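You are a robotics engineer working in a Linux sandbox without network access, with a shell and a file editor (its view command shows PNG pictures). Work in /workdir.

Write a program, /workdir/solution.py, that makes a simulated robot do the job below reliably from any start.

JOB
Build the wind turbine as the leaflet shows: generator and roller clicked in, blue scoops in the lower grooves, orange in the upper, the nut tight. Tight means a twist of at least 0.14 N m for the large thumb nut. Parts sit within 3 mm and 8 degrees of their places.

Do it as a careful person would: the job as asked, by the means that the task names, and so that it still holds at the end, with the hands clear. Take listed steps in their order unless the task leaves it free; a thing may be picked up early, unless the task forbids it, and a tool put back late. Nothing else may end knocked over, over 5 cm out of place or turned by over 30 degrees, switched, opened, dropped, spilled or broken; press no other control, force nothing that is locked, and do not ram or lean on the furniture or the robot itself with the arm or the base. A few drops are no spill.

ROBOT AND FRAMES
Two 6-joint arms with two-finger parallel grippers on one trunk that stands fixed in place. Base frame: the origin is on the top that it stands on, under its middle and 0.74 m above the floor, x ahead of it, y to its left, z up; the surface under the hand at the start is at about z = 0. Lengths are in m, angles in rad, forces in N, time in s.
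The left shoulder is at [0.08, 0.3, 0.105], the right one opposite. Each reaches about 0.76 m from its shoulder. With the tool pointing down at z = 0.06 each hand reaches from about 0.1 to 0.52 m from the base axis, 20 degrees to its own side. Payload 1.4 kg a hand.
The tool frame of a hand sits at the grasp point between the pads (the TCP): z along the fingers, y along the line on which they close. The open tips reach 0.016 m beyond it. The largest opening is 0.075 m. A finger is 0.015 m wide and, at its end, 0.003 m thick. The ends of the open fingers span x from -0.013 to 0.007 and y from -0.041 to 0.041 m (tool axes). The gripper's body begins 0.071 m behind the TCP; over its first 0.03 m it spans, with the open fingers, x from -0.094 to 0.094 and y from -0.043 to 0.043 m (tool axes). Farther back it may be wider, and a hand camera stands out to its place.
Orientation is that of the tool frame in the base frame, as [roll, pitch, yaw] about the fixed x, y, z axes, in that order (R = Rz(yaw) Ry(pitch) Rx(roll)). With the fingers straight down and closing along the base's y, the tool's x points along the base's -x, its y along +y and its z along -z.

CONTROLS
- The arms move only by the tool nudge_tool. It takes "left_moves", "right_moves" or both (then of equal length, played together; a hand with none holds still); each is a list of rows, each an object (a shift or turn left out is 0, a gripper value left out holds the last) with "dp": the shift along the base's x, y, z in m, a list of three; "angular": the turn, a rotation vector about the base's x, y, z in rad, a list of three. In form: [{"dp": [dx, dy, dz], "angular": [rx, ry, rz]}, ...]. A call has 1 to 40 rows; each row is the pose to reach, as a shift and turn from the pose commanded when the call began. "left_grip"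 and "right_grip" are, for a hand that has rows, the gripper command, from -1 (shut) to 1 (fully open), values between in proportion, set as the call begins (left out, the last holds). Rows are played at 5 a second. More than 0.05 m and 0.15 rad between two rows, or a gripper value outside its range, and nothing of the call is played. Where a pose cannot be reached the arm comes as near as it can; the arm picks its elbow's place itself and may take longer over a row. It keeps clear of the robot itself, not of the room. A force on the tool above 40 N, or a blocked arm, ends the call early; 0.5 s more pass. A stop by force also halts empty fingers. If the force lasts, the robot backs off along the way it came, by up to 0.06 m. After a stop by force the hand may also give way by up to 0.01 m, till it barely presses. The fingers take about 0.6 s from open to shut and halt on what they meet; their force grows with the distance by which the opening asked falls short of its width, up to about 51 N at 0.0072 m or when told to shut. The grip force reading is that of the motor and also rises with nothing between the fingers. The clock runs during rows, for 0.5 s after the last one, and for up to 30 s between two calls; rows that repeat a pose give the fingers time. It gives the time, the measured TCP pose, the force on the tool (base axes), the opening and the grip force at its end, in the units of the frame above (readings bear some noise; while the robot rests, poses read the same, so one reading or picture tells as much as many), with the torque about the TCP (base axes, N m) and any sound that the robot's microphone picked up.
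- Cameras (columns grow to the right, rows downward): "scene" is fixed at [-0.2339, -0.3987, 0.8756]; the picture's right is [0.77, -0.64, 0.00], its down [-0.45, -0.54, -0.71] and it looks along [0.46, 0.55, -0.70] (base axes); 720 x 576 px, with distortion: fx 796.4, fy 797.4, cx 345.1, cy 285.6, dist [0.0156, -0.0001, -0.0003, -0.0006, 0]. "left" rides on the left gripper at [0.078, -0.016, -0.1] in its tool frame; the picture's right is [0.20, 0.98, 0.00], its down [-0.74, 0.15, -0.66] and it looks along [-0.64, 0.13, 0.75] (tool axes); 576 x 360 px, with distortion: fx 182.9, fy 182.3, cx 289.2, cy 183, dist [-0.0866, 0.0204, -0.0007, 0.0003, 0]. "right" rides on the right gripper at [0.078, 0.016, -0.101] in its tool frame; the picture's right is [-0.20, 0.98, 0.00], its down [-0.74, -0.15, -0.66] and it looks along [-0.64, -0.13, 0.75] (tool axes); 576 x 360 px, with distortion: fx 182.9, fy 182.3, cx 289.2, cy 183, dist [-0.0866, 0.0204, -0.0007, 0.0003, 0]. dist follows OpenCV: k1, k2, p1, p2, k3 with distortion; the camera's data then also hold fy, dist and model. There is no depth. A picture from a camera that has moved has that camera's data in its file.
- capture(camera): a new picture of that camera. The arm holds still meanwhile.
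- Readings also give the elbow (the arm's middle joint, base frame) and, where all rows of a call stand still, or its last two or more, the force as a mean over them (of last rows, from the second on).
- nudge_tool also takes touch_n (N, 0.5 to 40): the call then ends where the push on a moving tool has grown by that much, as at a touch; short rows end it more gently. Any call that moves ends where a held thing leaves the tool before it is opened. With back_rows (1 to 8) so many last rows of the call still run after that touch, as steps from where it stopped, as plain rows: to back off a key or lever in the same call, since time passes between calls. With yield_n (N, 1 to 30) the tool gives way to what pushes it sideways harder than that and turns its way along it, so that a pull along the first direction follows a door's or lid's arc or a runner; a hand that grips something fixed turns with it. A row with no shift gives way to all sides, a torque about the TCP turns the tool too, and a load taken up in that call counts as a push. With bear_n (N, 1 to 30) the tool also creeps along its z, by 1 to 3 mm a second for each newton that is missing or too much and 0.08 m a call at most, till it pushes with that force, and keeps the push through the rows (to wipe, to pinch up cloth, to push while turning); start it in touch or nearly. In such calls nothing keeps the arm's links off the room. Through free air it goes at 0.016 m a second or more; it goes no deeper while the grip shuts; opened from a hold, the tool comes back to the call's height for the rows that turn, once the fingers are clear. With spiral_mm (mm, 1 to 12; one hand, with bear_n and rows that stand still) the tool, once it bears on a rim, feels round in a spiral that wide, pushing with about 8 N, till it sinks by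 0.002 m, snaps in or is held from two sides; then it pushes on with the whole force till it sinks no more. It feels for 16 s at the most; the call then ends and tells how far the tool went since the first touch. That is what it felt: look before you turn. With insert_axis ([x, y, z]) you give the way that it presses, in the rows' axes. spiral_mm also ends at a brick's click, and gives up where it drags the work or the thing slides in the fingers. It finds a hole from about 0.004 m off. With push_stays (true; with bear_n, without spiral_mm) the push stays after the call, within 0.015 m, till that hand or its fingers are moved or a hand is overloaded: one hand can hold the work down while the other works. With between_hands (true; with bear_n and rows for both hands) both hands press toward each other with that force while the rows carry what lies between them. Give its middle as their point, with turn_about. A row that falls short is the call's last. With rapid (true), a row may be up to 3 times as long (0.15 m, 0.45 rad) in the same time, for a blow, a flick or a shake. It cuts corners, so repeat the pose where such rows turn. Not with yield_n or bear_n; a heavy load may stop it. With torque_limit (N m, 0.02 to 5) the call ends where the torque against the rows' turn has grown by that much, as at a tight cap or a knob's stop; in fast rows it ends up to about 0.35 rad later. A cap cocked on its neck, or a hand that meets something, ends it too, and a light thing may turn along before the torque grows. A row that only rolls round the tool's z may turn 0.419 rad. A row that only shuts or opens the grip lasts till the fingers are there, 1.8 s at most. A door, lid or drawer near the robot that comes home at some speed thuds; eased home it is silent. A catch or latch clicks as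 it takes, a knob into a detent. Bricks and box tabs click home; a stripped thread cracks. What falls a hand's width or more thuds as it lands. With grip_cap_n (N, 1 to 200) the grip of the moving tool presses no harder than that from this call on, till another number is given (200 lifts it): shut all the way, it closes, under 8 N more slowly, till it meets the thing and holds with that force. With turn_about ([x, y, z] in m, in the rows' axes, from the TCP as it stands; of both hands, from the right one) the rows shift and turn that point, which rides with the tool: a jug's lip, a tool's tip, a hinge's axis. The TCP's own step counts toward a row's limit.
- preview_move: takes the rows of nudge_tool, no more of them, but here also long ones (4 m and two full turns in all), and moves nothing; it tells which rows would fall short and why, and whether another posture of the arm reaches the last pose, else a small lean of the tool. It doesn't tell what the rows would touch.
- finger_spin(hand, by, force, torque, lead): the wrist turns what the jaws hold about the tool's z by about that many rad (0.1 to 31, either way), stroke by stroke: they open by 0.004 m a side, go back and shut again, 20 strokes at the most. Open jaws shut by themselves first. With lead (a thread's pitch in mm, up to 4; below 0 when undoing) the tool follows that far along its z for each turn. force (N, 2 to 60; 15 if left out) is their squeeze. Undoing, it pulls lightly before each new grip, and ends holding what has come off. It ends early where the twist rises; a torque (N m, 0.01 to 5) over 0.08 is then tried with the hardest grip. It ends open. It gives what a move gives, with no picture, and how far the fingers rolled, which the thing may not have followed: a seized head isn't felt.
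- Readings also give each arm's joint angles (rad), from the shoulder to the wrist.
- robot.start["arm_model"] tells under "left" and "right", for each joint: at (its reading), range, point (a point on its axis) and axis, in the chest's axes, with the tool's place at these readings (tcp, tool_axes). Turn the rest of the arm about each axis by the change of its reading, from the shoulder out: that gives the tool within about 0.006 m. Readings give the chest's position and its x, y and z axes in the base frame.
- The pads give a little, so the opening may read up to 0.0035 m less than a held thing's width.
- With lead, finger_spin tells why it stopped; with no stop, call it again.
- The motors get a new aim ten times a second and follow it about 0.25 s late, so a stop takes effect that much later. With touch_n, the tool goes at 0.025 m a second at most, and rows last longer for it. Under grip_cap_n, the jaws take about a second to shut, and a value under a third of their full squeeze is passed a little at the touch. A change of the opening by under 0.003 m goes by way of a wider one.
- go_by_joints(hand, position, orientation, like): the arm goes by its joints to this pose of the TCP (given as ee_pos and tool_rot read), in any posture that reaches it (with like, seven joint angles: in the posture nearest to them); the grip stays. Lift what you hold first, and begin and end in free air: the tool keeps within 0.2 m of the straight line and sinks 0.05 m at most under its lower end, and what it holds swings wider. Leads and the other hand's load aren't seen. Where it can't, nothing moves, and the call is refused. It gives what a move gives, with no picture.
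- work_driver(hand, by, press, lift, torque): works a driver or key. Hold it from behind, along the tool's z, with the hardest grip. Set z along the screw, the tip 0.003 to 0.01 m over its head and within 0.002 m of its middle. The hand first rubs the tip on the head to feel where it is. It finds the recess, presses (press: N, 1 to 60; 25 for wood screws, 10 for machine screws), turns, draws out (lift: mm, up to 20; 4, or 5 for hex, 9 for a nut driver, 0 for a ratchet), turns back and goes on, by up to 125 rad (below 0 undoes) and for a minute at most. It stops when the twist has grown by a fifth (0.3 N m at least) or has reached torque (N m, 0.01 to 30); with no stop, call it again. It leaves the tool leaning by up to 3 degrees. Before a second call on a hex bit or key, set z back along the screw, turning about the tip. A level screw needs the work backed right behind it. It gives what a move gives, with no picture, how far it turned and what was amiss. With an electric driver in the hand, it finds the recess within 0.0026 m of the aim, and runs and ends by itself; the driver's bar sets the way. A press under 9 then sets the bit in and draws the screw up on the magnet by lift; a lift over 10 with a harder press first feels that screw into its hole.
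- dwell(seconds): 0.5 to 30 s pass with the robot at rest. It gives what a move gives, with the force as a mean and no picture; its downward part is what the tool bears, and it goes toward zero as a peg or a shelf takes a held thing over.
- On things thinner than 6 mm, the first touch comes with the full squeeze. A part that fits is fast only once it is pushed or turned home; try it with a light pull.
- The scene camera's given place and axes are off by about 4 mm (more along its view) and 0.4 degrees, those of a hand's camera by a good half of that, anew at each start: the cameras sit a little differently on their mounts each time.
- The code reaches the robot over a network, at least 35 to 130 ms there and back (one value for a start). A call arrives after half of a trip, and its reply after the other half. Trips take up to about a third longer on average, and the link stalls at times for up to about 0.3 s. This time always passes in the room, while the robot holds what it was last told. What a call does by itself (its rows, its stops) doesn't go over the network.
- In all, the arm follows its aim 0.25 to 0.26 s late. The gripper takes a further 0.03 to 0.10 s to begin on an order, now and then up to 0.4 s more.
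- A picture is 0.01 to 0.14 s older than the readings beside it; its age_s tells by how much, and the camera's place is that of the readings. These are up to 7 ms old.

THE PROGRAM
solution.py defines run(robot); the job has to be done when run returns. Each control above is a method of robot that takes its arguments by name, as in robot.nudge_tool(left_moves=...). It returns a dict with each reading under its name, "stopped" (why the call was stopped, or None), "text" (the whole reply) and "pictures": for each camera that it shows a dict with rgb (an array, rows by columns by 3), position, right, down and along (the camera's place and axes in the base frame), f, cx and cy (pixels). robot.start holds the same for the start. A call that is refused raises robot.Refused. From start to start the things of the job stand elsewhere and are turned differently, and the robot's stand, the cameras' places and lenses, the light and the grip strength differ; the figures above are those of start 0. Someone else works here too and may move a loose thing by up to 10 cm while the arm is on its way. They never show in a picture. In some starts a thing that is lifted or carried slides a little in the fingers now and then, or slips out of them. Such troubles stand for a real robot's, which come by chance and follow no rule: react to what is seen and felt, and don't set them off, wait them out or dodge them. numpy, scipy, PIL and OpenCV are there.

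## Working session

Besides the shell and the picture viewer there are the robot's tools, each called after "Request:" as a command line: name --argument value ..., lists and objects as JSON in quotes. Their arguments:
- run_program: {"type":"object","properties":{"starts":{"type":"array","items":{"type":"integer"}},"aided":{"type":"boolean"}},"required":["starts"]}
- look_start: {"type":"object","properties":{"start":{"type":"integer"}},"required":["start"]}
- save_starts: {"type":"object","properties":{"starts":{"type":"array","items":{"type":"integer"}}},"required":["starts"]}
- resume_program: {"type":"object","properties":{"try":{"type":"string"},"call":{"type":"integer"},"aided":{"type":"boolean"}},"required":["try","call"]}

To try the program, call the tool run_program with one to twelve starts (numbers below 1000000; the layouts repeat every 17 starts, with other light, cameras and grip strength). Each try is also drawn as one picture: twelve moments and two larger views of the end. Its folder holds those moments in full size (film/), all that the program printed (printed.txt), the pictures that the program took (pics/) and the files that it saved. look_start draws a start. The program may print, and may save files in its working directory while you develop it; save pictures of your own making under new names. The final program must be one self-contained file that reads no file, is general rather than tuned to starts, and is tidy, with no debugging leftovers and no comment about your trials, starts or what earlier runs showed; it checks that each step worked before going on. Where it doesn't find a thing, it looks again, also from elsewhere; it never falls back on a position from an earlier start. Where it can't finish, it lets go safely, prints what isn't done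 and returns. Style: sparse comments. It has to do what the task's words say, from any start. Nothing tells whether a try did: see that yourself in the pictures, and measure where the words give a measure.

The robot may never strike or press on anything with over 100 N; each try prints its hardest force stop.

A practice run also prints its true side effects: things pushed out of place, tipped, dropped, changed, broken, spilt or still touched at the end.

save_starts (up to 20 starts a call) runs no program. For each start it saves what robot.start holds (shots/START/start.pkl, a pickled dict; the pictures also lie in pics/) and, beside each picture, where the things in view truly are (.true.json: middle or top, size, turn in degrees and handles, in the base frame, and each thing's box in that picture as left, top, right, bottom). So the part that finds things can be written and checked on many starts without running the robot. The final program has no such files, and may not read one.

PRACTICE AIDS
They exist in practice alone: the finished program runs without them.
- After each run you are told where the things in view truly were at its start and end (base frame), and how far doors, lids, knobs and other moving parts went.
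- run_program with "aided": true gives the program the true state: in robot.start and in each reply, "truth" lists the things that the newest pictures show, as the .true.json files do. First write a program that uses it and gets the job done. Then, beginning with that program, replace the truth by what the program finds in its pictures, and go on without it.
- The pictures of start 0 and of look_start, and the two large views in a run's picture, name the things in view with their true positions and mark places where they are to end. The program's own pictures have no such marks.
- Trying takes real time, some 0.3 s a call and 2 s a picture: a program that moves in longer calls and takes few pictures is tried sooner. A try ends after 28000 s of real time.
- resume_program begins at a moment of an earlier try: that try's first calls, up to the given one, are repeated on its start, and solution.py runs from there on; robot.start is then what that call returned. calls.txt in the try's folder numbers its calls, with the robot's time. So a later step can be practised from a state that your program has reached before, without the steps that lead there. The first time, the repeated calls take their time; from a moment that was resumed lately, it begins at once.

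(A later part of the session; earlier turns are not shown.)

Request:
run_program --starts '[8001,8002,8003,8004,8005,8006,8007,8008,8009,8010,8011,8012]'

```text
start 8001: the program ran to its end; ended at 1086 s after 788 calls; force stops 0; side effects: none; picture: runs/084_start8001/film.png
truly, at the start (base frame, m): ball bearing middle [0.168, -0.128, 0.004], turned -171.0 degrees; drive wheel middle [0.468, 0.233, 0.007], turned -30.0 degrees; rotor plate middle [0.292, 0.331, 0.028], turned -81.0 degrees; blue scoop middle [0.433, -0.004, 0.026], turned 94.0 degrees; blue scoop middle [0.274, 0.179, 0.026], turned 147.0 degrees; blue scoop middle [0.22, -0.049, 0.026], turned -76.0 degrees; rotor plate middle [0.449, 0.122, 0.028], turned 4.0 degrees; orange scoop middle [0.299, -0.016, 0.026], turned 34.0 degrees; orange scoop middle [0.391, 0.237, 0.026], turned -16.0 degrees; orange scoop middle [0.37, -0.146, 0.026], turned 36.0 degrees; rotor disc middle [0.388, 0.508, 0.007], turned -139.0 degrees; generator middle [0.322, 0.043, 0.018], turned 35.0 degrees; drive roller middle [0.246, 0.063, 0.006], turned 169.0 degrees; large thumb nut middle [0.21, 0.234, 0.008], turned 124.0 degrees; axle keeper middle [0.395, -0.32, 0.005], turned -90.0 degrees; axle keeper middle [0.395, -0.26, 0.005], turned -90.0 degrees
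truly, at the end (base frame, m): rotor plate middle [0.345, 0.175, 0.142], turned -149.0 degrees; blue scoop middle [0.315, 0.182, 0.087], turned 148.0 degrees; blue scoop middle [0.354, 0.145, 0.087], turned -91.0 degrees; rotor plate middle [0.345, 0.175, 0.086], turned 30.0 degrees; orange scoop middle [0.324, 0.152, 0.143], turned -149.0 degrees; rotor disc middle [0.345, 0.175, 0.177], turned 169.0 degrees; generator middle [0.345, 0.14, 0.034], turned 95.0 degrees; large thumb nut middle [0.345, 0.175, 0.192], turned -146.0 degrees; roof panel middle [0.485, -0.688, 0.014], turned -90.0 degrees; buggy chassis middle [0.455, -0.51, 0.028], turned -90.0 degrees; wheel axle middle [0.285, -0.31, 0.022], turned -90.0 degrees; axle keeper middle [0.395, -0.32, 0.005], turned -90.0 degrees; wheel axle middle [0.285, -0.23, 0.022], turned -90.0 degrees

start 8002: the program ran to its end; ended at 1066 s after 773 calls; force stops 0; side effects: none; picture: runs/084_start8002/film.png
truly, at the start (base frame, m): ball bearing middle [0.157, 0.087, 0.004], turned -126.0 degrees; drive wheel middle [0.193, 0.208, 0.007], turned -169.0 degrees; rotor plate middle [0.437, 0.386, 0.028], turned -51.0 degrees; blue scoop middle [0.209, 0.053, 0.026], turned -97.0 degrees; blue scoop middle [0.394, -0.016, 0.026], turned 95.0 degrees; blue scoop middle [0.409, -0.094, 0.026], turned 96.0 degrees; rotor plate middle [0.476, 0.19, 0.028], turned -89.0 degrees; orange scoop middle [0.347, 0.047, 0.026], turned -40.0 degrees; orange scoop middle [0.499, 0.032, 0.026], turned 163.0 degrees; orange scoop middle [0.201, -0.099, 0.026], turned 34.0 degrees; rotor disc middle [0.277, 0.539, 0.007], turned -2.0 degrees; generator middle [0.332, -0.014, 0.018], turned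 -165.0 degrees; drive roller middle [0.08, 0.034, 0.006], turned -80.0 degrees; large thumb nut middle [0.313, -0.107, 0.008], turned -164.0 degrees; axle keeper middle [0.395, -0.32, 0.005], turned -90.0 degrees; axle keeper middle [0.395, -0.26, 0.005], turned -90.0 degrees
truly, at the end (base frame, m): rotor plate middle [0.345, 0.175, 0.086], turned -92.0 degrees; blue scoop middle [0.353, 0.145, 0.087], turned -93.0 degrees; blue scoop middle [0.315, 0.183, 0.087], turned 147.0 degrees; rotor plate middle [0.345, 0.175, 0.142], turned -151.0 degrees; orange scoop middle [0.376, 0.167, 0.143], turned -31.0 degrees; orange scoop middle [0.324, 0.152, 0.143], turned -152.0 degrees; rotor disc middle [0.345, 0.175, 0.177], turned -69.0 degrees; generator middle [0.345, 0.14, 0.034], turned -81.0 degrees; large thumb nut middle [0.345, 0.175, 0.192], turned -98.0 degrees; roof panel middle [0.485, -0.688, 0.014], turned -90.0 degrees; buggy chassis middle [0.455, -0.51, 0.028], turned -90.0 degrees; wheel axle middle [0.285, -0.31, 0.022], turned -90.0 degrees; axle keeper middle [0.395, -0.32, 0.005], turned -90.0 degrees
Trying again: the plate is not where it was.

start 8003: the program ran to its end; ended at 1174 s after 830 calls; force stops 0; side effects: none; picture: runs/084_start8003/film.png
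truly, at the start (base frame, m): ball bearing middle [0.393, 0.048, 0.004], turned -120.0 degrees; drive wheel middle [0.162, 0.321, 0.007], turned 36.0 degrees; rotor plate middle [0.416, 0.316, 0.028], turned -100.0 degrees; blue scoop middle [0.12, -0.093, 0.026], turned -34.0 degrees; blue scoop middle [0.315, 0.289, 0.026], turned 88.0 degrees; blue scoop middle [0.397, -0.071, 0.026], turned 16.0 degrees; rotor plate middle [0.463, 0.159, 0.028], turned 149.0 degrees; orange scoop middle [0.493, -0.142, 0.026], turned 133.0 degrees; orange scoop middle [0.249, -0.022, 0.026], turned 80.0 degrees; orange scoop middle [0.311, 0.003, 0.026], turned -64.0 degrees; rotor disc middle [0.45, 0.509, 0.007], turned -24.0 degrees; generator middle [0.221, 0.129, 0.018], turned 176.0 degrees; drive roller middle [0.338, -0.074, 0.006], turned -144.0 degrees; large thumb nut middle [0.241, 0.251, 0.008], turned -105.0 degrees; axle keeper middle [0.395, -0.32, 0.005], turned -90.0 degrees; axle keeper middle [0.395, -0.26, 0.005], turned -90.0 degrees
truly, at the end (base frame, m): rotor plate middle [0.345, 0.175, 0.086], turned -89.0 degrees; blue scoop middle [0.355, 0.145, 0.087], turned -90.0 degrees; blue scoop middle [0.315, 0.181, 0.087], turned 151.0 degrees; rotor plate middle [0.345, 0.175, 0.142], turned 88.0 degrees; orange scoop middle [0.337, 0.205, 0.143], turned 88.0 degrees; orange scoop middle [0.323, 0.153, 0.143], turned -152.0 degrees; orange scoop middle [0.376, 0.166, 0.143], turned -33.0 degrees; rotor disc middle [0.345, 0.175, 0.177], turned -80.0 degrees; generator middle [0.345, 0.14, 0.034], turned -134.0 degrees; large thumb nut middle [0.345, 0.175, 0.192], turned -38.0 degrees; roof panel middle [0.485, -0.688, 0.014], turned -90.0 degrees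; buggy chassis middle [0.455, -0.51, 0.028], turned -90.0 degrees
Trying again: the generator is not where it was.

start 8004: the program ran to its end; ended at 843 s after 633 calls; force stops 0; side effects: none; picture: runs/084_start8004/film.png
truly, at the start (base frame, m): ball bearing middle [0.418, -0.199, 0.004], turned -91.0 degrees; drive wheel middle [0.239, 0.244, 0.007], turned 17.0 degrees; rotor plate middle [0.413, 0.257, 0.028], turned -92.0 degrees; blue scoop middle [0.076, -0.03, 0.026], turned -94.0 degrees; blue scoop middle [0.131, -0.001, 0.026], turned -60.0 degrees; blue scoop middle [0.232, -0.066, 0.026], turned -56.0 degrees; rotor plate middle [0.421, 0.119, 0.028], turned -90.0 degrees; orange scoop middle [0.336, -0.106, 0.026], turned -120.0 degrees; orange scoop middle [0.222, 0.05, 0.026], turned -149.0 degrees; orange scoop middle [0.204, 0.128, 0.026], turned 99.0 degrees; rotor disc middle [0.222, 0.364, 0.007], turned 26.0 degrees; generator middle [0.07, 0.077, 0.018], turned -138.0 degrees; drive roller middle [0.155, 0.212, 0.006], turned 68.0 degrees; large thumb nut middle [0.434, -0.077, 0.008], turned 84.0 degrees; solar battery middle [0.421, -0.268, 0.011], turned 90.0 degrees; axle keeper middle [0.345, -0.31, 0.005], turned -90.0 degrees
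truly, at the end (base frame, m): rotor plate middle [0.295, 0.125, 0.142], turned -154.0 degrees; blue scoop middle [0.316, 0.148, 0.087], turned 31.0 degrees; blue scoop middle [0.305, 0.095, 0.087], turned -89.0 degrees; blue scoop middle [0.264, 0.131, 0.087], turned 151.0 degrees; rotor plate middle [0.295, 0.125, 0.086], turned -89.0 degrees; orange scoop middle [0.338, 0.151, 0.125], turned -51.0 degrees; orange scoop middle [0.272, 0.104, 0.143], turned -155.0 degrees; orange scoop middle [0.288, 0.156, 0.143], turned 85.0 degrees; rotor disc middle [0.222, 0.364, 0.007], turned 26.0 degrees; generator middle [0.295, 0.09, 0.034], turned 174.0 degrees; large thumb nut middle [0.434, -0.077, 0.008], turned 84.0 degrees; buggy chassis middle [0.405, -0.56, 0.028], turned -90.0 degrees; roof panel middle [0.435, -0.738, 0.014], turned -90.0 degrees; wheel axle middle [0.235, -0.36, 0.022], turned -90.0 degrees; axle keeper middle [0.345, -0.37, 0.005], turned -90.0 degrees; wheel axle middle [0.235, -0.28, 0.022], turned -90.0 degrees
Trying again: the orange is not in its seat.
Trying again: the orange is not where it was.
Trying again: the orange is not where it was.
Trying again: the orange is not where it was.
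Trying again: the orange is not where it was.
Trying again: the orange is not where it was.
Trying again: the orange is not where it was.
Trying again: the orange is not where it was.
Trying again: the orange is not where it was.
Trying again: the orange is not where it was.
Trying again: the orange is not where it was.
Stopped: the orange is not where it was. Not fitted: orange, disc, nut

start 8005: the program ran to its end; ended at 1163 s after 799 calls; force stops 0; side effects: none; picture: runs/084_start8005/film.png
truly, at the start (base frame, m): ball bearing middle [0.3, 0.137, 0.004], turned 80.0 degrees; drive wheel middle [0.231, 0.145, 0.007], turned -42.0 degrees; rotor plate middle [0.397, 0.545, 0.028], turned 98.0 degrees; blue scoop middle [0.621, 0.004, 0.026], turned 168.0 degrees; blue scoop middle [0.407, 0.054, 0.026], turned 68.0 degrees; blue scoop middle [0.248, 0.248, 0.026], turned 162.0 degrees; rotor plate middle [0.468, 0.295, 0.028], turned -66.0 degrees; orange scoop middle [0.162, 0.28, 0.026], turned -37.0 degrees; orange scoop middle [0.259, 0.346, 0.026], turned 114.0 degrees; orange scoop middle [0.513, 0.086, 0.026], turned -106.0 degrees; rotor disc middle [0.177, 0.465, 0.007], turned 164.0 degrees; generator middle [0.161, 0.334, 0.018], turned -68.0 degrees; drive roller middle [0.371, -0.011, 0.006], turned -159.0 degrees; large thumb nut middle [0.346, 0.076, 0.008], turned 60.0 degrees; axle keeper middle [0.395, -0.22, 0.005], turned -90.0 degrees; buggy chassis middle [0.455, -0.41, 0.028], turned -90.0 degrees
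truly, at the end (base frame, m): rotor plate middle [0.345, 0.275, 0.086], turned 30.0 degrees; blue scoop middle [0.315, 0.282, 0.087], turned 150.0 degrees; blue scoop middle [0.355, 0.245, 0.087], turned -92.0 degrees; rotor plate middle [0.345, 0.275, 0.142], turned -33.0 degrees; orange scoop middle [0.323, 0.253, 0.143], turned -153.0 degrees; rotor disc middle [0.345, 0.275, 0.177], turned 84.0 degrees; generator middle [0.345, 0.24, 0.034], turned -165.0 degrees; large thumb nut middle [0.345, 0.275, 0.192], turned 132.0 degrees; roof panel middle [0.485, -0.588, 0.014], turned -90.0 degrees; panel rest middle [0.485, -0.588, 0.006], turned -90.0 degrees; buggy chassis middle [0.455, -0.41, 0.028], turned -90.0 degrees

start 8006: the program ran to its end; ended at 1060 s after 779 calls; force stops 0; side effects: none; picture: runs/084_start8006/film.png
truly, at the start (base frame, m): ball bearing middle [0.208, 0.478, 0.004], turned -49.0 degrees; drive wheel middle [0.44, 0.743, 0.007], turned -159.0 degrees; rotor plate middle [0.438, 0.615, 0.028], turned -87.0 degrees; blue scoop middle [0.366, 0.33, 0.026], turned -96.0 degrees; blue scoop middle [0.292, 0.329, 0.026], turned -30.0 degrees; blue scoop middle [0.444, 0.318, 0.026], turned -82.0 degrees; rotor plate middle [0.48, 0.49, 0.028], turned -87.0 degrees; orange scoop middle [0.307, 0.378, 0.026], turned 29.0 degrees; orange scoop middle [0.269, 0.217, 0.026], turned 30.0 degrees; orange scoop middle [0.431, 0.166, 0.026], turned -49.0 degrees; rotor disc middle [0.168, 0.655, 0.007], turned -27.0 degrees; generator middle [0.161, 0.381, 0.018], turned -114.0 degrees; drive roller middle [0.133, 0.165, 0.006], turned 36.0 degrees; large thumb nut middle [0.331, 0.227, 0.008], turned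 137.0 degrees; buggy chassis middle [0.455, -0.21, 0.028], turned -90.0 degrees; roof panel middle [0.485, -0.388, 0.014], turned -90.0 degrees
truly, at the end (base frame, m): rotor plate middle [0.345, 0.475, 0.142], turned -146.0 degrees; blue scoop middle [0.358, 0.446, 0.087], turned -84.0 degrees; blue scoop middle [0.315, 0.479, 0.087], turned 156.0 degrees; rotor plate middle [0.345, 0.475, 0.086], turned -84.0 degrees; orange scoop middle [0.325, 0.451, 0.143], turned -147.0 degrees; orange scoop middle [0.376, 0.47, 0.143], turned -25.0 degrees; rotor disc middle [0.345, 0.475, 0.177], turned -68.0 degrees; generator middle [0.345, 0.44, 0.034], turned -138.0 degrees; drive roller middle [0.345, 0.44, 0.048], turned 2.0 degrees; large thumb nut middle [0.345, 0.475, 0.192], turned -131.0 degrees; roof panel middle [0.485, -0.388, 0.014], turned -90.0 degrees

start 8007: the program ran to its end; ended at 1092 s after 785 calls; force stops 0; side effects: none; picture: runs/084_start8007/film.png
truly, at the start (base frame, m): ball bearing middle [0.45, -0.047, 0.004], turned 93.0 degrees; drive wheel middle [0.209, 0.466, 0.007], turned 172.0 degrees; rotor plate middle [0.353, 0.29, 0.028], turned -89.0 degrees; blue scoop middle [0.123, 0.179, 0.026], turned 180.0 degrees; blue scoop middle [0.508, -0.01, 0.026], turned -128.0 degrees; blue scoop middle [0.228, 0.006, 0.026], turned -135.0 degrees; rotor plate middle [0.48, 0.13, 0.028], turned -90.0 degrees; orange scoop middle [0.305, -0.071, 0.026], turned -134.0 degrees; orange scoop middle [0.196, 0.068, 0.026], turned 14.0 degrees; orange scoop middle [0.222, 0.123, 0.026], turned -55.0 degrees; rotor disc middle [0.428, 0.466, 0.007], turned -172.0 degrees; generator middle [0.313, -0.178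, 0.018], turned -62.0 degrees; drive roller middle [0.16, -0.009, 0.006], turned -71.0 degrees; large thumb nut middle [0.438, 0.007, 0.008], turned -77.0 degrees; axle keeper middle [0.395, -0.31, 0.005], turned -90.0 degrees; bumper middle [0.395, -0.255, 0.007], turned -90.0 degrees
truly, at the end (base frame, m): rotor plate middle [0.345, 0.125, 0.142], turned -149.0 degrees; blue scoop middle [0.355, 0.095, 0.087], turned -91.0 degrees; blue scoop middle [0.314, 0.132, 0.087], turned 151.0 degrees; rotor plate middle [0.345, 0.125, 0.086], turned -90.0 degrees; orange scoop middle [0.324, 0.101, 0.143], turned -150.0 degrees; orange scoop middle [0.336, 0.154, 0.143], turned 92.0 degrees; orange scoop middle [0.376, 0.118, 0.143], turned -28.0 degrees; rotor disc middle [0.345, 0.125, 0.177], turned 145.0 degrees; generator middle [0.345, 0.09, 0.034], turned -38.0 degrees; large thumb nut middle [0.345, 0.125, 0.192], turned -46.0 degrees; buggy chassis middle [0.455, -0.56, 0.028], turned -90.0 degrees; roof panel middle [0.485, -0.738, 0.014], turned -90.0 degrees

start 8008: the program ran to its end; ended at 1058 s after 747 calls; force stops 0; side effects: none; picture: runs/084_start8008/film.png
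truly, at the start (base frame, m): ball bearing middle [0.272, 0.067, 0.004], turned -53.0 degrees; drive wheel middle [0.157, 0.029, 0.007], turned -38.0 degrees; rotor plate middle [0.414, 0.321, 0.028], turned -73.0 degrees; blue scoop middle [0.185, -0.063, 0.026], turned 15.0 degrees; blue scoop middle [0.37, -0.075, 0.026], turned 123.0 degrees; blue scoop middle [0.264, 0.256, 0.026], turned -3.0 degrees; rotor plate middle [0.457, 0.149, 0.028], turned -160.0 degrees; orange scoop middle [0.273, 0.338, 0.026], turned -44.0 degrees; orange scoop middle [0.212, -0.116, 0.026], turned 49.0 degrees; orange scoop middle [0.442, -0.079, 0.026], turned 136.0 degrees; rotor disc middle [0.208, 0.442, 0.007], turned 156.0 degrees; generator middle [0.132, -0.116, 0.018], turned -60.0 degrees; drive roller middle [0.391, 0.009, 0.006], turned -84.0 degrees; large thumb nut middle [0.453, -0.003, 0.008], turned -56.0 degrees; axle keeper middle [0.395, -0.32, 0.005], turned -90.0 degrees; axle keeper middle [0.395, -0.26, 0.005], turned -90.0 degrees
truly, at the end (base frame, m): rotor plate middle [0.345, 0.175, 0.086], turned -90.0 degrees; blue scoop middle [0.314, 0.182, 0.087], turned 150.0 degrees; blue scoop middle [0.354, 0.145, 0.087], turned -91.0 degrees; rotor plate middle [0.345, 0.175, 0.142], turned -151.0 degrees; orange scoop middle [0.375, 0.167, 0.143], turned -31.0 degrees; orange scoop middle [0.337, 0.205, 0.143], turned 89.0 degrees; orange scoop middle [0.323, 0.152, 0.143], turned -154.0 degrees; rotor disc middle [0.345, 0.175, 0.177], turned 144.0 degrees; generator middle [0.345, 0.14, 0.034], turned 23.0 degrees; drive roller middle [0.345, 0.14, 0.048], turned -108.0 degrees; large thumb nut middle [0.345, 0.175, 0.192], turned 8.0 degrees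; roof panel middle [0.485, -0.688, 0.014], turned -90.0 degrees; buggy chassis middle [0.455, -0.51, 0.028], turned -90.0 degrees; wheel axle middle [0.285, -0.23, 0.022], turned -90.0 degrees
Trying again: the disc is not where it was.

start 8009: the program ran to its end; ended at 1094 s after 754 calls; force stops 0; side effects: none; picture: runs/084_start8009/film.png
truly, at the start (base frame, m): ball bearing middle [0.453, 0.048, 0.004], turned -138.0 degrees; drive wheel middle [0.301, 0.447, 0.007], turned 47.0 degrees; rotor plate middle [0.43, 0.562, 0.028], turned 43.0 degrees; blue scoop middle [0.299, 0.136, 0.026], turned -77.0 degrees; blue scoop middle [0.243, 0.107, 0.026], turned 19.0 degrees; rotor plate middle [0.447, 0.313, 0.028], turned 71.0 degrees; orange scoop middle [0.186, 0.186, 0.026], turned -130.0 degrees; orange scoop middle [0.356, 0.008, 0.026], turned 7.0 degrees; orange scoop middle [0.225, -0.073, 0.026], turned -73.0 degrees; rotor disc middle [0.148, 0.512, 0.007], turned -154.0 degrees; generator middle [0.386, 0.423, 0.018], turned 70.0 degrees; drive roller middle [0.235, 0.19, 0.006], turned -129.0 degrees; large thumb nut middle [0.392, 0.088, 0.008], turned -149.0 degrees; axle keeper middle [0.395, -0.22, 0.005], turned -90.0 degrees; buggy chassis middle [0.455, -0.41, 0.028], turned -90.0 degrees; twin cell holder middle [0.49, -0.21, 0.009], turned -90.0 degrees
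truly, at the end (base frame, m): rotor plate middle [0.345, 0.275, 0.086], turned 31.0 degrees; blue scoop middle [0.315, 0.281, 0.087], turned 150.0 degrees; rotor plate middle [0.345, 0.275, 0.142], turned 89.0 degrees; orange scoop middle [0.324, 0.253, 0.143], turned -151.0 degrees; rotor disc middle [0.345, 0.275, 0.177], turned 127.0 degrees; large thumb nut middle [0.345, 0.275, 0.192], turned -83.0 degrees; roof panel middle [0.485, -0.588, 0.014], turned -90.0 degrees; panel rest middle [0.485, -0.588, 0.006], turned -90.0 degrees; buggy chassis middle [0.455, -0.41, 0.028], turned -90.0 degrees

start 8010: the program ran to its end; ended at 1238 s after 837 calls; force stops 0; side effects: none; picture: runs/084_start8010/film.png
truly, at the start (base frame, m): ball bearing middle [0.404, -0.166, 0.004], turned -41.0 degrees; drive wheel middle [0.229, 0.172, 0.007], turned 137.0 degrees; rotor plate middle [0.365, 0.173, 0.028], turned 131.0 degrees; blue scoop middle [0.087, 0.132, 0.026], turned 87.0 degrees; blue scoop middle [0.163, -0.138, 0.026], turned 25.0 degrees; blue scoop middle [0.256, -0.133, 0.026], turned -145.0 degrees; rotor plate middle [0.429, 0.001, 0.028], turned 94.0 degrees; orange scoop middle [0.375, -0.102, 0.026], turned -122.0 degrees; orange scoop middle [0.094, -0.032, 0.026], turned -33.0 degrees; orange scoop middle [0.38, -0.264, 0.026], turned -168.0 degrees; rotor disc middle [0.247, 0.341, 0.007], turned 22.0 degrees; generator middle [0.484, -0.263, 0.018], turned 86.0 degrees; drive roller middle [0.155, -0.065, 0.006], turned 120.0 degrees; large thumb nut middle [0.32, -0.121, 0.008], turned 35.0 degrees; solar battery middle [0.421, -0.368, 0.011], turned 90.0 degrees; bumper middle [0.345, -0.355, 0.007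], turned -90.0 degrees
truly, at the end (base frame, m): rotor plate middle [0.295, 0.025, 0.086], turned 149.0 degrees; blue scoop middle [0.304, -0.005, 0.087], turned -92.0 degrees; blue scoop middle [0.265, 0.033, 0.087], turned 149.0 degrees; rotor plate middle [0.295, 0.025, 0.142], turned 90.0 degrees; orange scoop middle [0.274, 0.001, 0.143], turned -152.0 degrees; orange scoop middle [0.286, 0.054, 0.143], turned 90.0 degrees; rotor disc middle [0.295, 0.025, 0.177], turned 24.0 degrees; generator middle [0.295, -0.01, 0.034], turned -167.0 degrees; large thumb nut middle [0.295, 0.025, 0.192], turned 65.0 degrees; wheel axle middle [0.235, -0.46, 0.022], turned -90.0 degrees; buggy chassis middle [0.405, -0.66, 0.028], turned -90.0 degrees; axle keeper middle [0.345, -0.47, 0.005], turned -90.0 degrees; wheel axle middle [0.235, -0.38, 0.022], turned -90.0 degrees; axle keeper middle [0.345, -0.41, 0.005], turned -90.0 degrees; roof panel middle [0.435, -0.838, 0.014], turned -90.0 degrees; twin cell holder middle [0.44, -0.46, 0.009], turned -90.0 degrees
Trying again: the disc is not where it was.

start 8011: the program ran to its end; ended at 1282 s after 906 calls; force stops 0; side effects: none; picture: runs/084_start8011/film.png
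truly, at the start (base frame, m): ball bearing middle [0.192, -0.059, 0.004], turned 53.0 degrees; drive wheel middle [0.185, 0.156, 0.007], turned 130.0 degrees; rotor plate middle [0.409, 0.326, 0.028], turned -81.0 degrees; blue scoop middle [0.337, -0.17, 0.026], turned -66.0 degrees; blue scoop middle [0.412, -0.088, 0.026], turned -44.0 degrees; blue scoop middle [0.252, -0.058, 0.026], turned -81.0 degrees; rotor plate middle [0.412, 0.022, 0.028], turned 92.0 degrees; orange scoop middle [0.556, -0.204, 0.026], turned -41.0 degrees; orange scoop middle [0.162, 0.019, 0.026], turned -74.0 degrees; orange scoop middle [0.18, -0.229, 0.026], turned 62.0 degrees; rotor disc middle [0.249, 0.373, 0.007], turned -26.0 degrees; generator middle [0.274, 0.251, 0.018], turned 140.0 degrees; drive roller middle [0.05, -0.064, 0.006], turned 10.0 degrees; large thumb nut middle [0.368, 0.153, 0.008], turned -60.0 degrees; solar battery middle [0.421, -0.318, 0.011], turned 90.0 degrees; bumper middle [0.345, -0.305, 0.007], turned -90.0 degrees
truly, at the end (base frame, m): rotor plate middle [0.295, 0.075, 0.086], turned -92.0 degrees; blue scoop middle [0.265, 0.083, 0.087], turned 148.0 degrees; rotor plate middle [0.295, 0.075, 0.142], turned 88.0 degrees; orange scoop middle [0.274, 0.052, 0.143], turned -152.0 degrees; orange scoop middle [0.287, 0.104, 0.143], turned 89.0 degrees; rotor disc middle [0.295, 0.075, 0.177], turned -116.0 degrees; large thumb nut middle [0.295, 0.075, 0.192], turned 54.0 degrees; buggy chassis middle [0.405, -0.61, 0.028], turned -90.0 degrees; wheel axle middle [0.235, -0.41, 0.022], turned -90.0 degrees; axle keeper middle [0.345, -0.42, 0.005], turned -90.0 degrees; roof panel middle [0.435, -0.788, 0.014], turned -90.0 degrees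; wheel axle middle [0.235, -0.33, 0.022], turned -90.0 degrees; axle keeper middle [0.345, -0.36, 0.005], turned -90.0 degrees; twin cell holder middle [0.44, -0.41, 0.009], turned -90.0 degrees; buggy leaflet middle [0.594, -0.61, 0.133], turned -90.0 degrees; bumper middle [0.345, -0.305, 0.007], turned -90.0 degrees
Trying again: the plate slipped out of the fingers.

start 8012: the program ran to its end; ended at 1089 s after 810 calls; force stops 0; side effects: none; picture: runs/084_start8012/film.png
truly, at the start (base frame, m): ball bearing middle [0.409, -0.06, 0.004], turned 112.0 degrees; drive wheel middle [0.34, 0.242, 0.007], turned 34.0 degrees; rotor plate middle [0.475, 0.213, 0.028], turned -90.0 degrees; blue scoop middle [0.191, 0.121, 0.026], turned -56.0 degrees; blue scoop middle [0.285, -0.135, 0.026], turned 180.0 degrees; blue scoop middle [0.293, -0.08, 0.026], turned 140.0 degrees; rotor plate middle [0.46, 0.074, 0.028], turned 36.0 degrees; orange scoop middle [0.265, -0.198, 0.026], turned 124.0 degrees; orange scoop middle [0.143, -0.109, 0.026], turned 52.0 degrees; orange scoop middle [0.236, -0.024, 0.026], turned -28.0 degrees; rotor disc middle [0.383, 0.388, 0.007], turned -58.0 degrees; generator middle [0.257, 0.035, 0.018], turned 121.0 degrees; drive roller middle [0.499, -0.077, 0.006], turned -137.0 degrees; large thumb nut middle [0.368, -0.214, 0.008], turned -47.0 degrees; bumper middle [0.395, -0.305, 0.007], turned -90.0 degrees; axle keeper middle [0.395, -0.36, 0.005], turned -90.0 degrees
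truly, at the end (base frame, m): rotor plate middle [0.345, 0.075, 0.142], turned -152.0 degrees; blue scoop middle [0.353, 0.045, 0.087], turned -91.0 degrees; blue scoop middle [0.315, 0.083, 0.087], turned 149.0 degrees; rotor plate middle [0.345, 0.075, 0.086], turned 29.0 degrees; orange scoop middle [0.324, 0.053, 0.143], turned -152.0 degrees; orange scoop middle [0.337, 0.105, 0.143], turned 88.0 degrees; rotor disc middle [0.345, 0.075, 0.177], turned -100.0 degrees; generator middle [0.345, 0.04, 0.034], turned 61.0 degrees; large thumb nut middle [0.345, 0.075, 0.192], turned 18.0 degrees; buggy chassis middle [0.455, -0.61, 0.028], turned -90.0 degrees; roof panel middle [0.485, -0.788, 0.014], turned -90.0 degrees; wheel axle middle [0.285, -0.33, 0.022], turned -90.0 degrees; axle keeper middle [0.395, -0.36, 0.005], turned -90.0 degrees; twin cell holder middle [0.49, -0.41, 0.009], turned -90.0 degrees; bumper middle [0.395, -0.305, 0.007], turned -90.0 degrees
```

```bash
cd /workdir; ls; ls runs | tail -20; cat tmp/sheet2.py; cat runs/084_start8004/printed.txt | tail -40
```

```text
build.py
dev
dev_029
dev_035
dev_036
dev_037
dev_041
dev_042
dev_043
dev_044
dev_046
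dev_050
dev_052
dev_063
dev_064
dev_069
dev_072
dev_073
dev_084
dev_old
pics
runs
shots
solution.py
start0
stub.py
stub_6048.py
stub_drag.py
stub_drop.py
stub_miss.py
stub_multi.py
stub_probe.py
tmp
076_start6048
077_start6048
078_start6048
079_start6048
080_start6048
081_start6048
082_start6048
083_start6048
084_start8001
084_start8002
084_start8003
084_start8004
084_start8005
084_start8006
084_start8007
084_start8008
084_start8009
084_start8010
084_start8011
084_start8012
"""sheet2.py RUN T0 T1 [cam] [step]: raw pictures between two robot times"""
import sys,glob,os
from PIL import Image,ImageDraw
run='/workdir/runs/'+sys.argv[1];t0,t1=map(float,sys.argv[2:4]);cam=sys.argv[4] if len(sys.argv)>4 else 'left'
calls=[l.split() for l in open(run+'/calls.txt')];caps=[c for c in calls if c[3]=='capture']
pics=sorted((p for p in glob.glob(run+'/pics/*.png') if '/000_' not in p),key=lambda p:int(p.split('/')[-1].split('_')[0]))
L=[(c,p) for c,p in zip(caps[::-1],pics[::-1]) if t0<=float(c[1])<=t1 and cam in p][::-1][::int(sys.argv[5]) if len(sys.argv)>5 else 1]
W,H=(320,256);C=4;o=Image.new('RGB',(W*C,H*((len(L)+C-1)//C)))
for k,(c,p) in enumerate(L):
    a=Image.open(p);a=a.crop(eval(os.environ.get('BOX','(138,100,438,340)'))) if cam=='scene' else a.rotate(180).crop(eval(os.environ.get('BOX','(138,120,438,360)')))
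    o.paste(a.resize((W,H),Image.LANCZOS),(k%C*W,k//C*H));ImageDraw.Draw(o).text((k%C*W+4,k//C*H+4),f'{c[0]} t{c[1]} {p.split("/")[-1]}',fill='yellow')
o.save('/workdir/tmp/a.png');print(len(L),len(caps),len(pics))
Trying again: the orange is not in its seat.
Trying again: the orange is not where it was.
Trying again: the orange is not where it was.
Trying again: the orange is not where it was.
Trying again: the orange is not where it was.
Trying again: the orange is not where it was.
Trying again: the orange is not where it was.
Trying again: the orange is not where it was.
Trying again: the orange is not where it was.
Trying again: the orange is not where it was.
Trying again: the orange is not where it was.
Stopped: the orange is not where it was. Not fitted: orange, disc, nut
```

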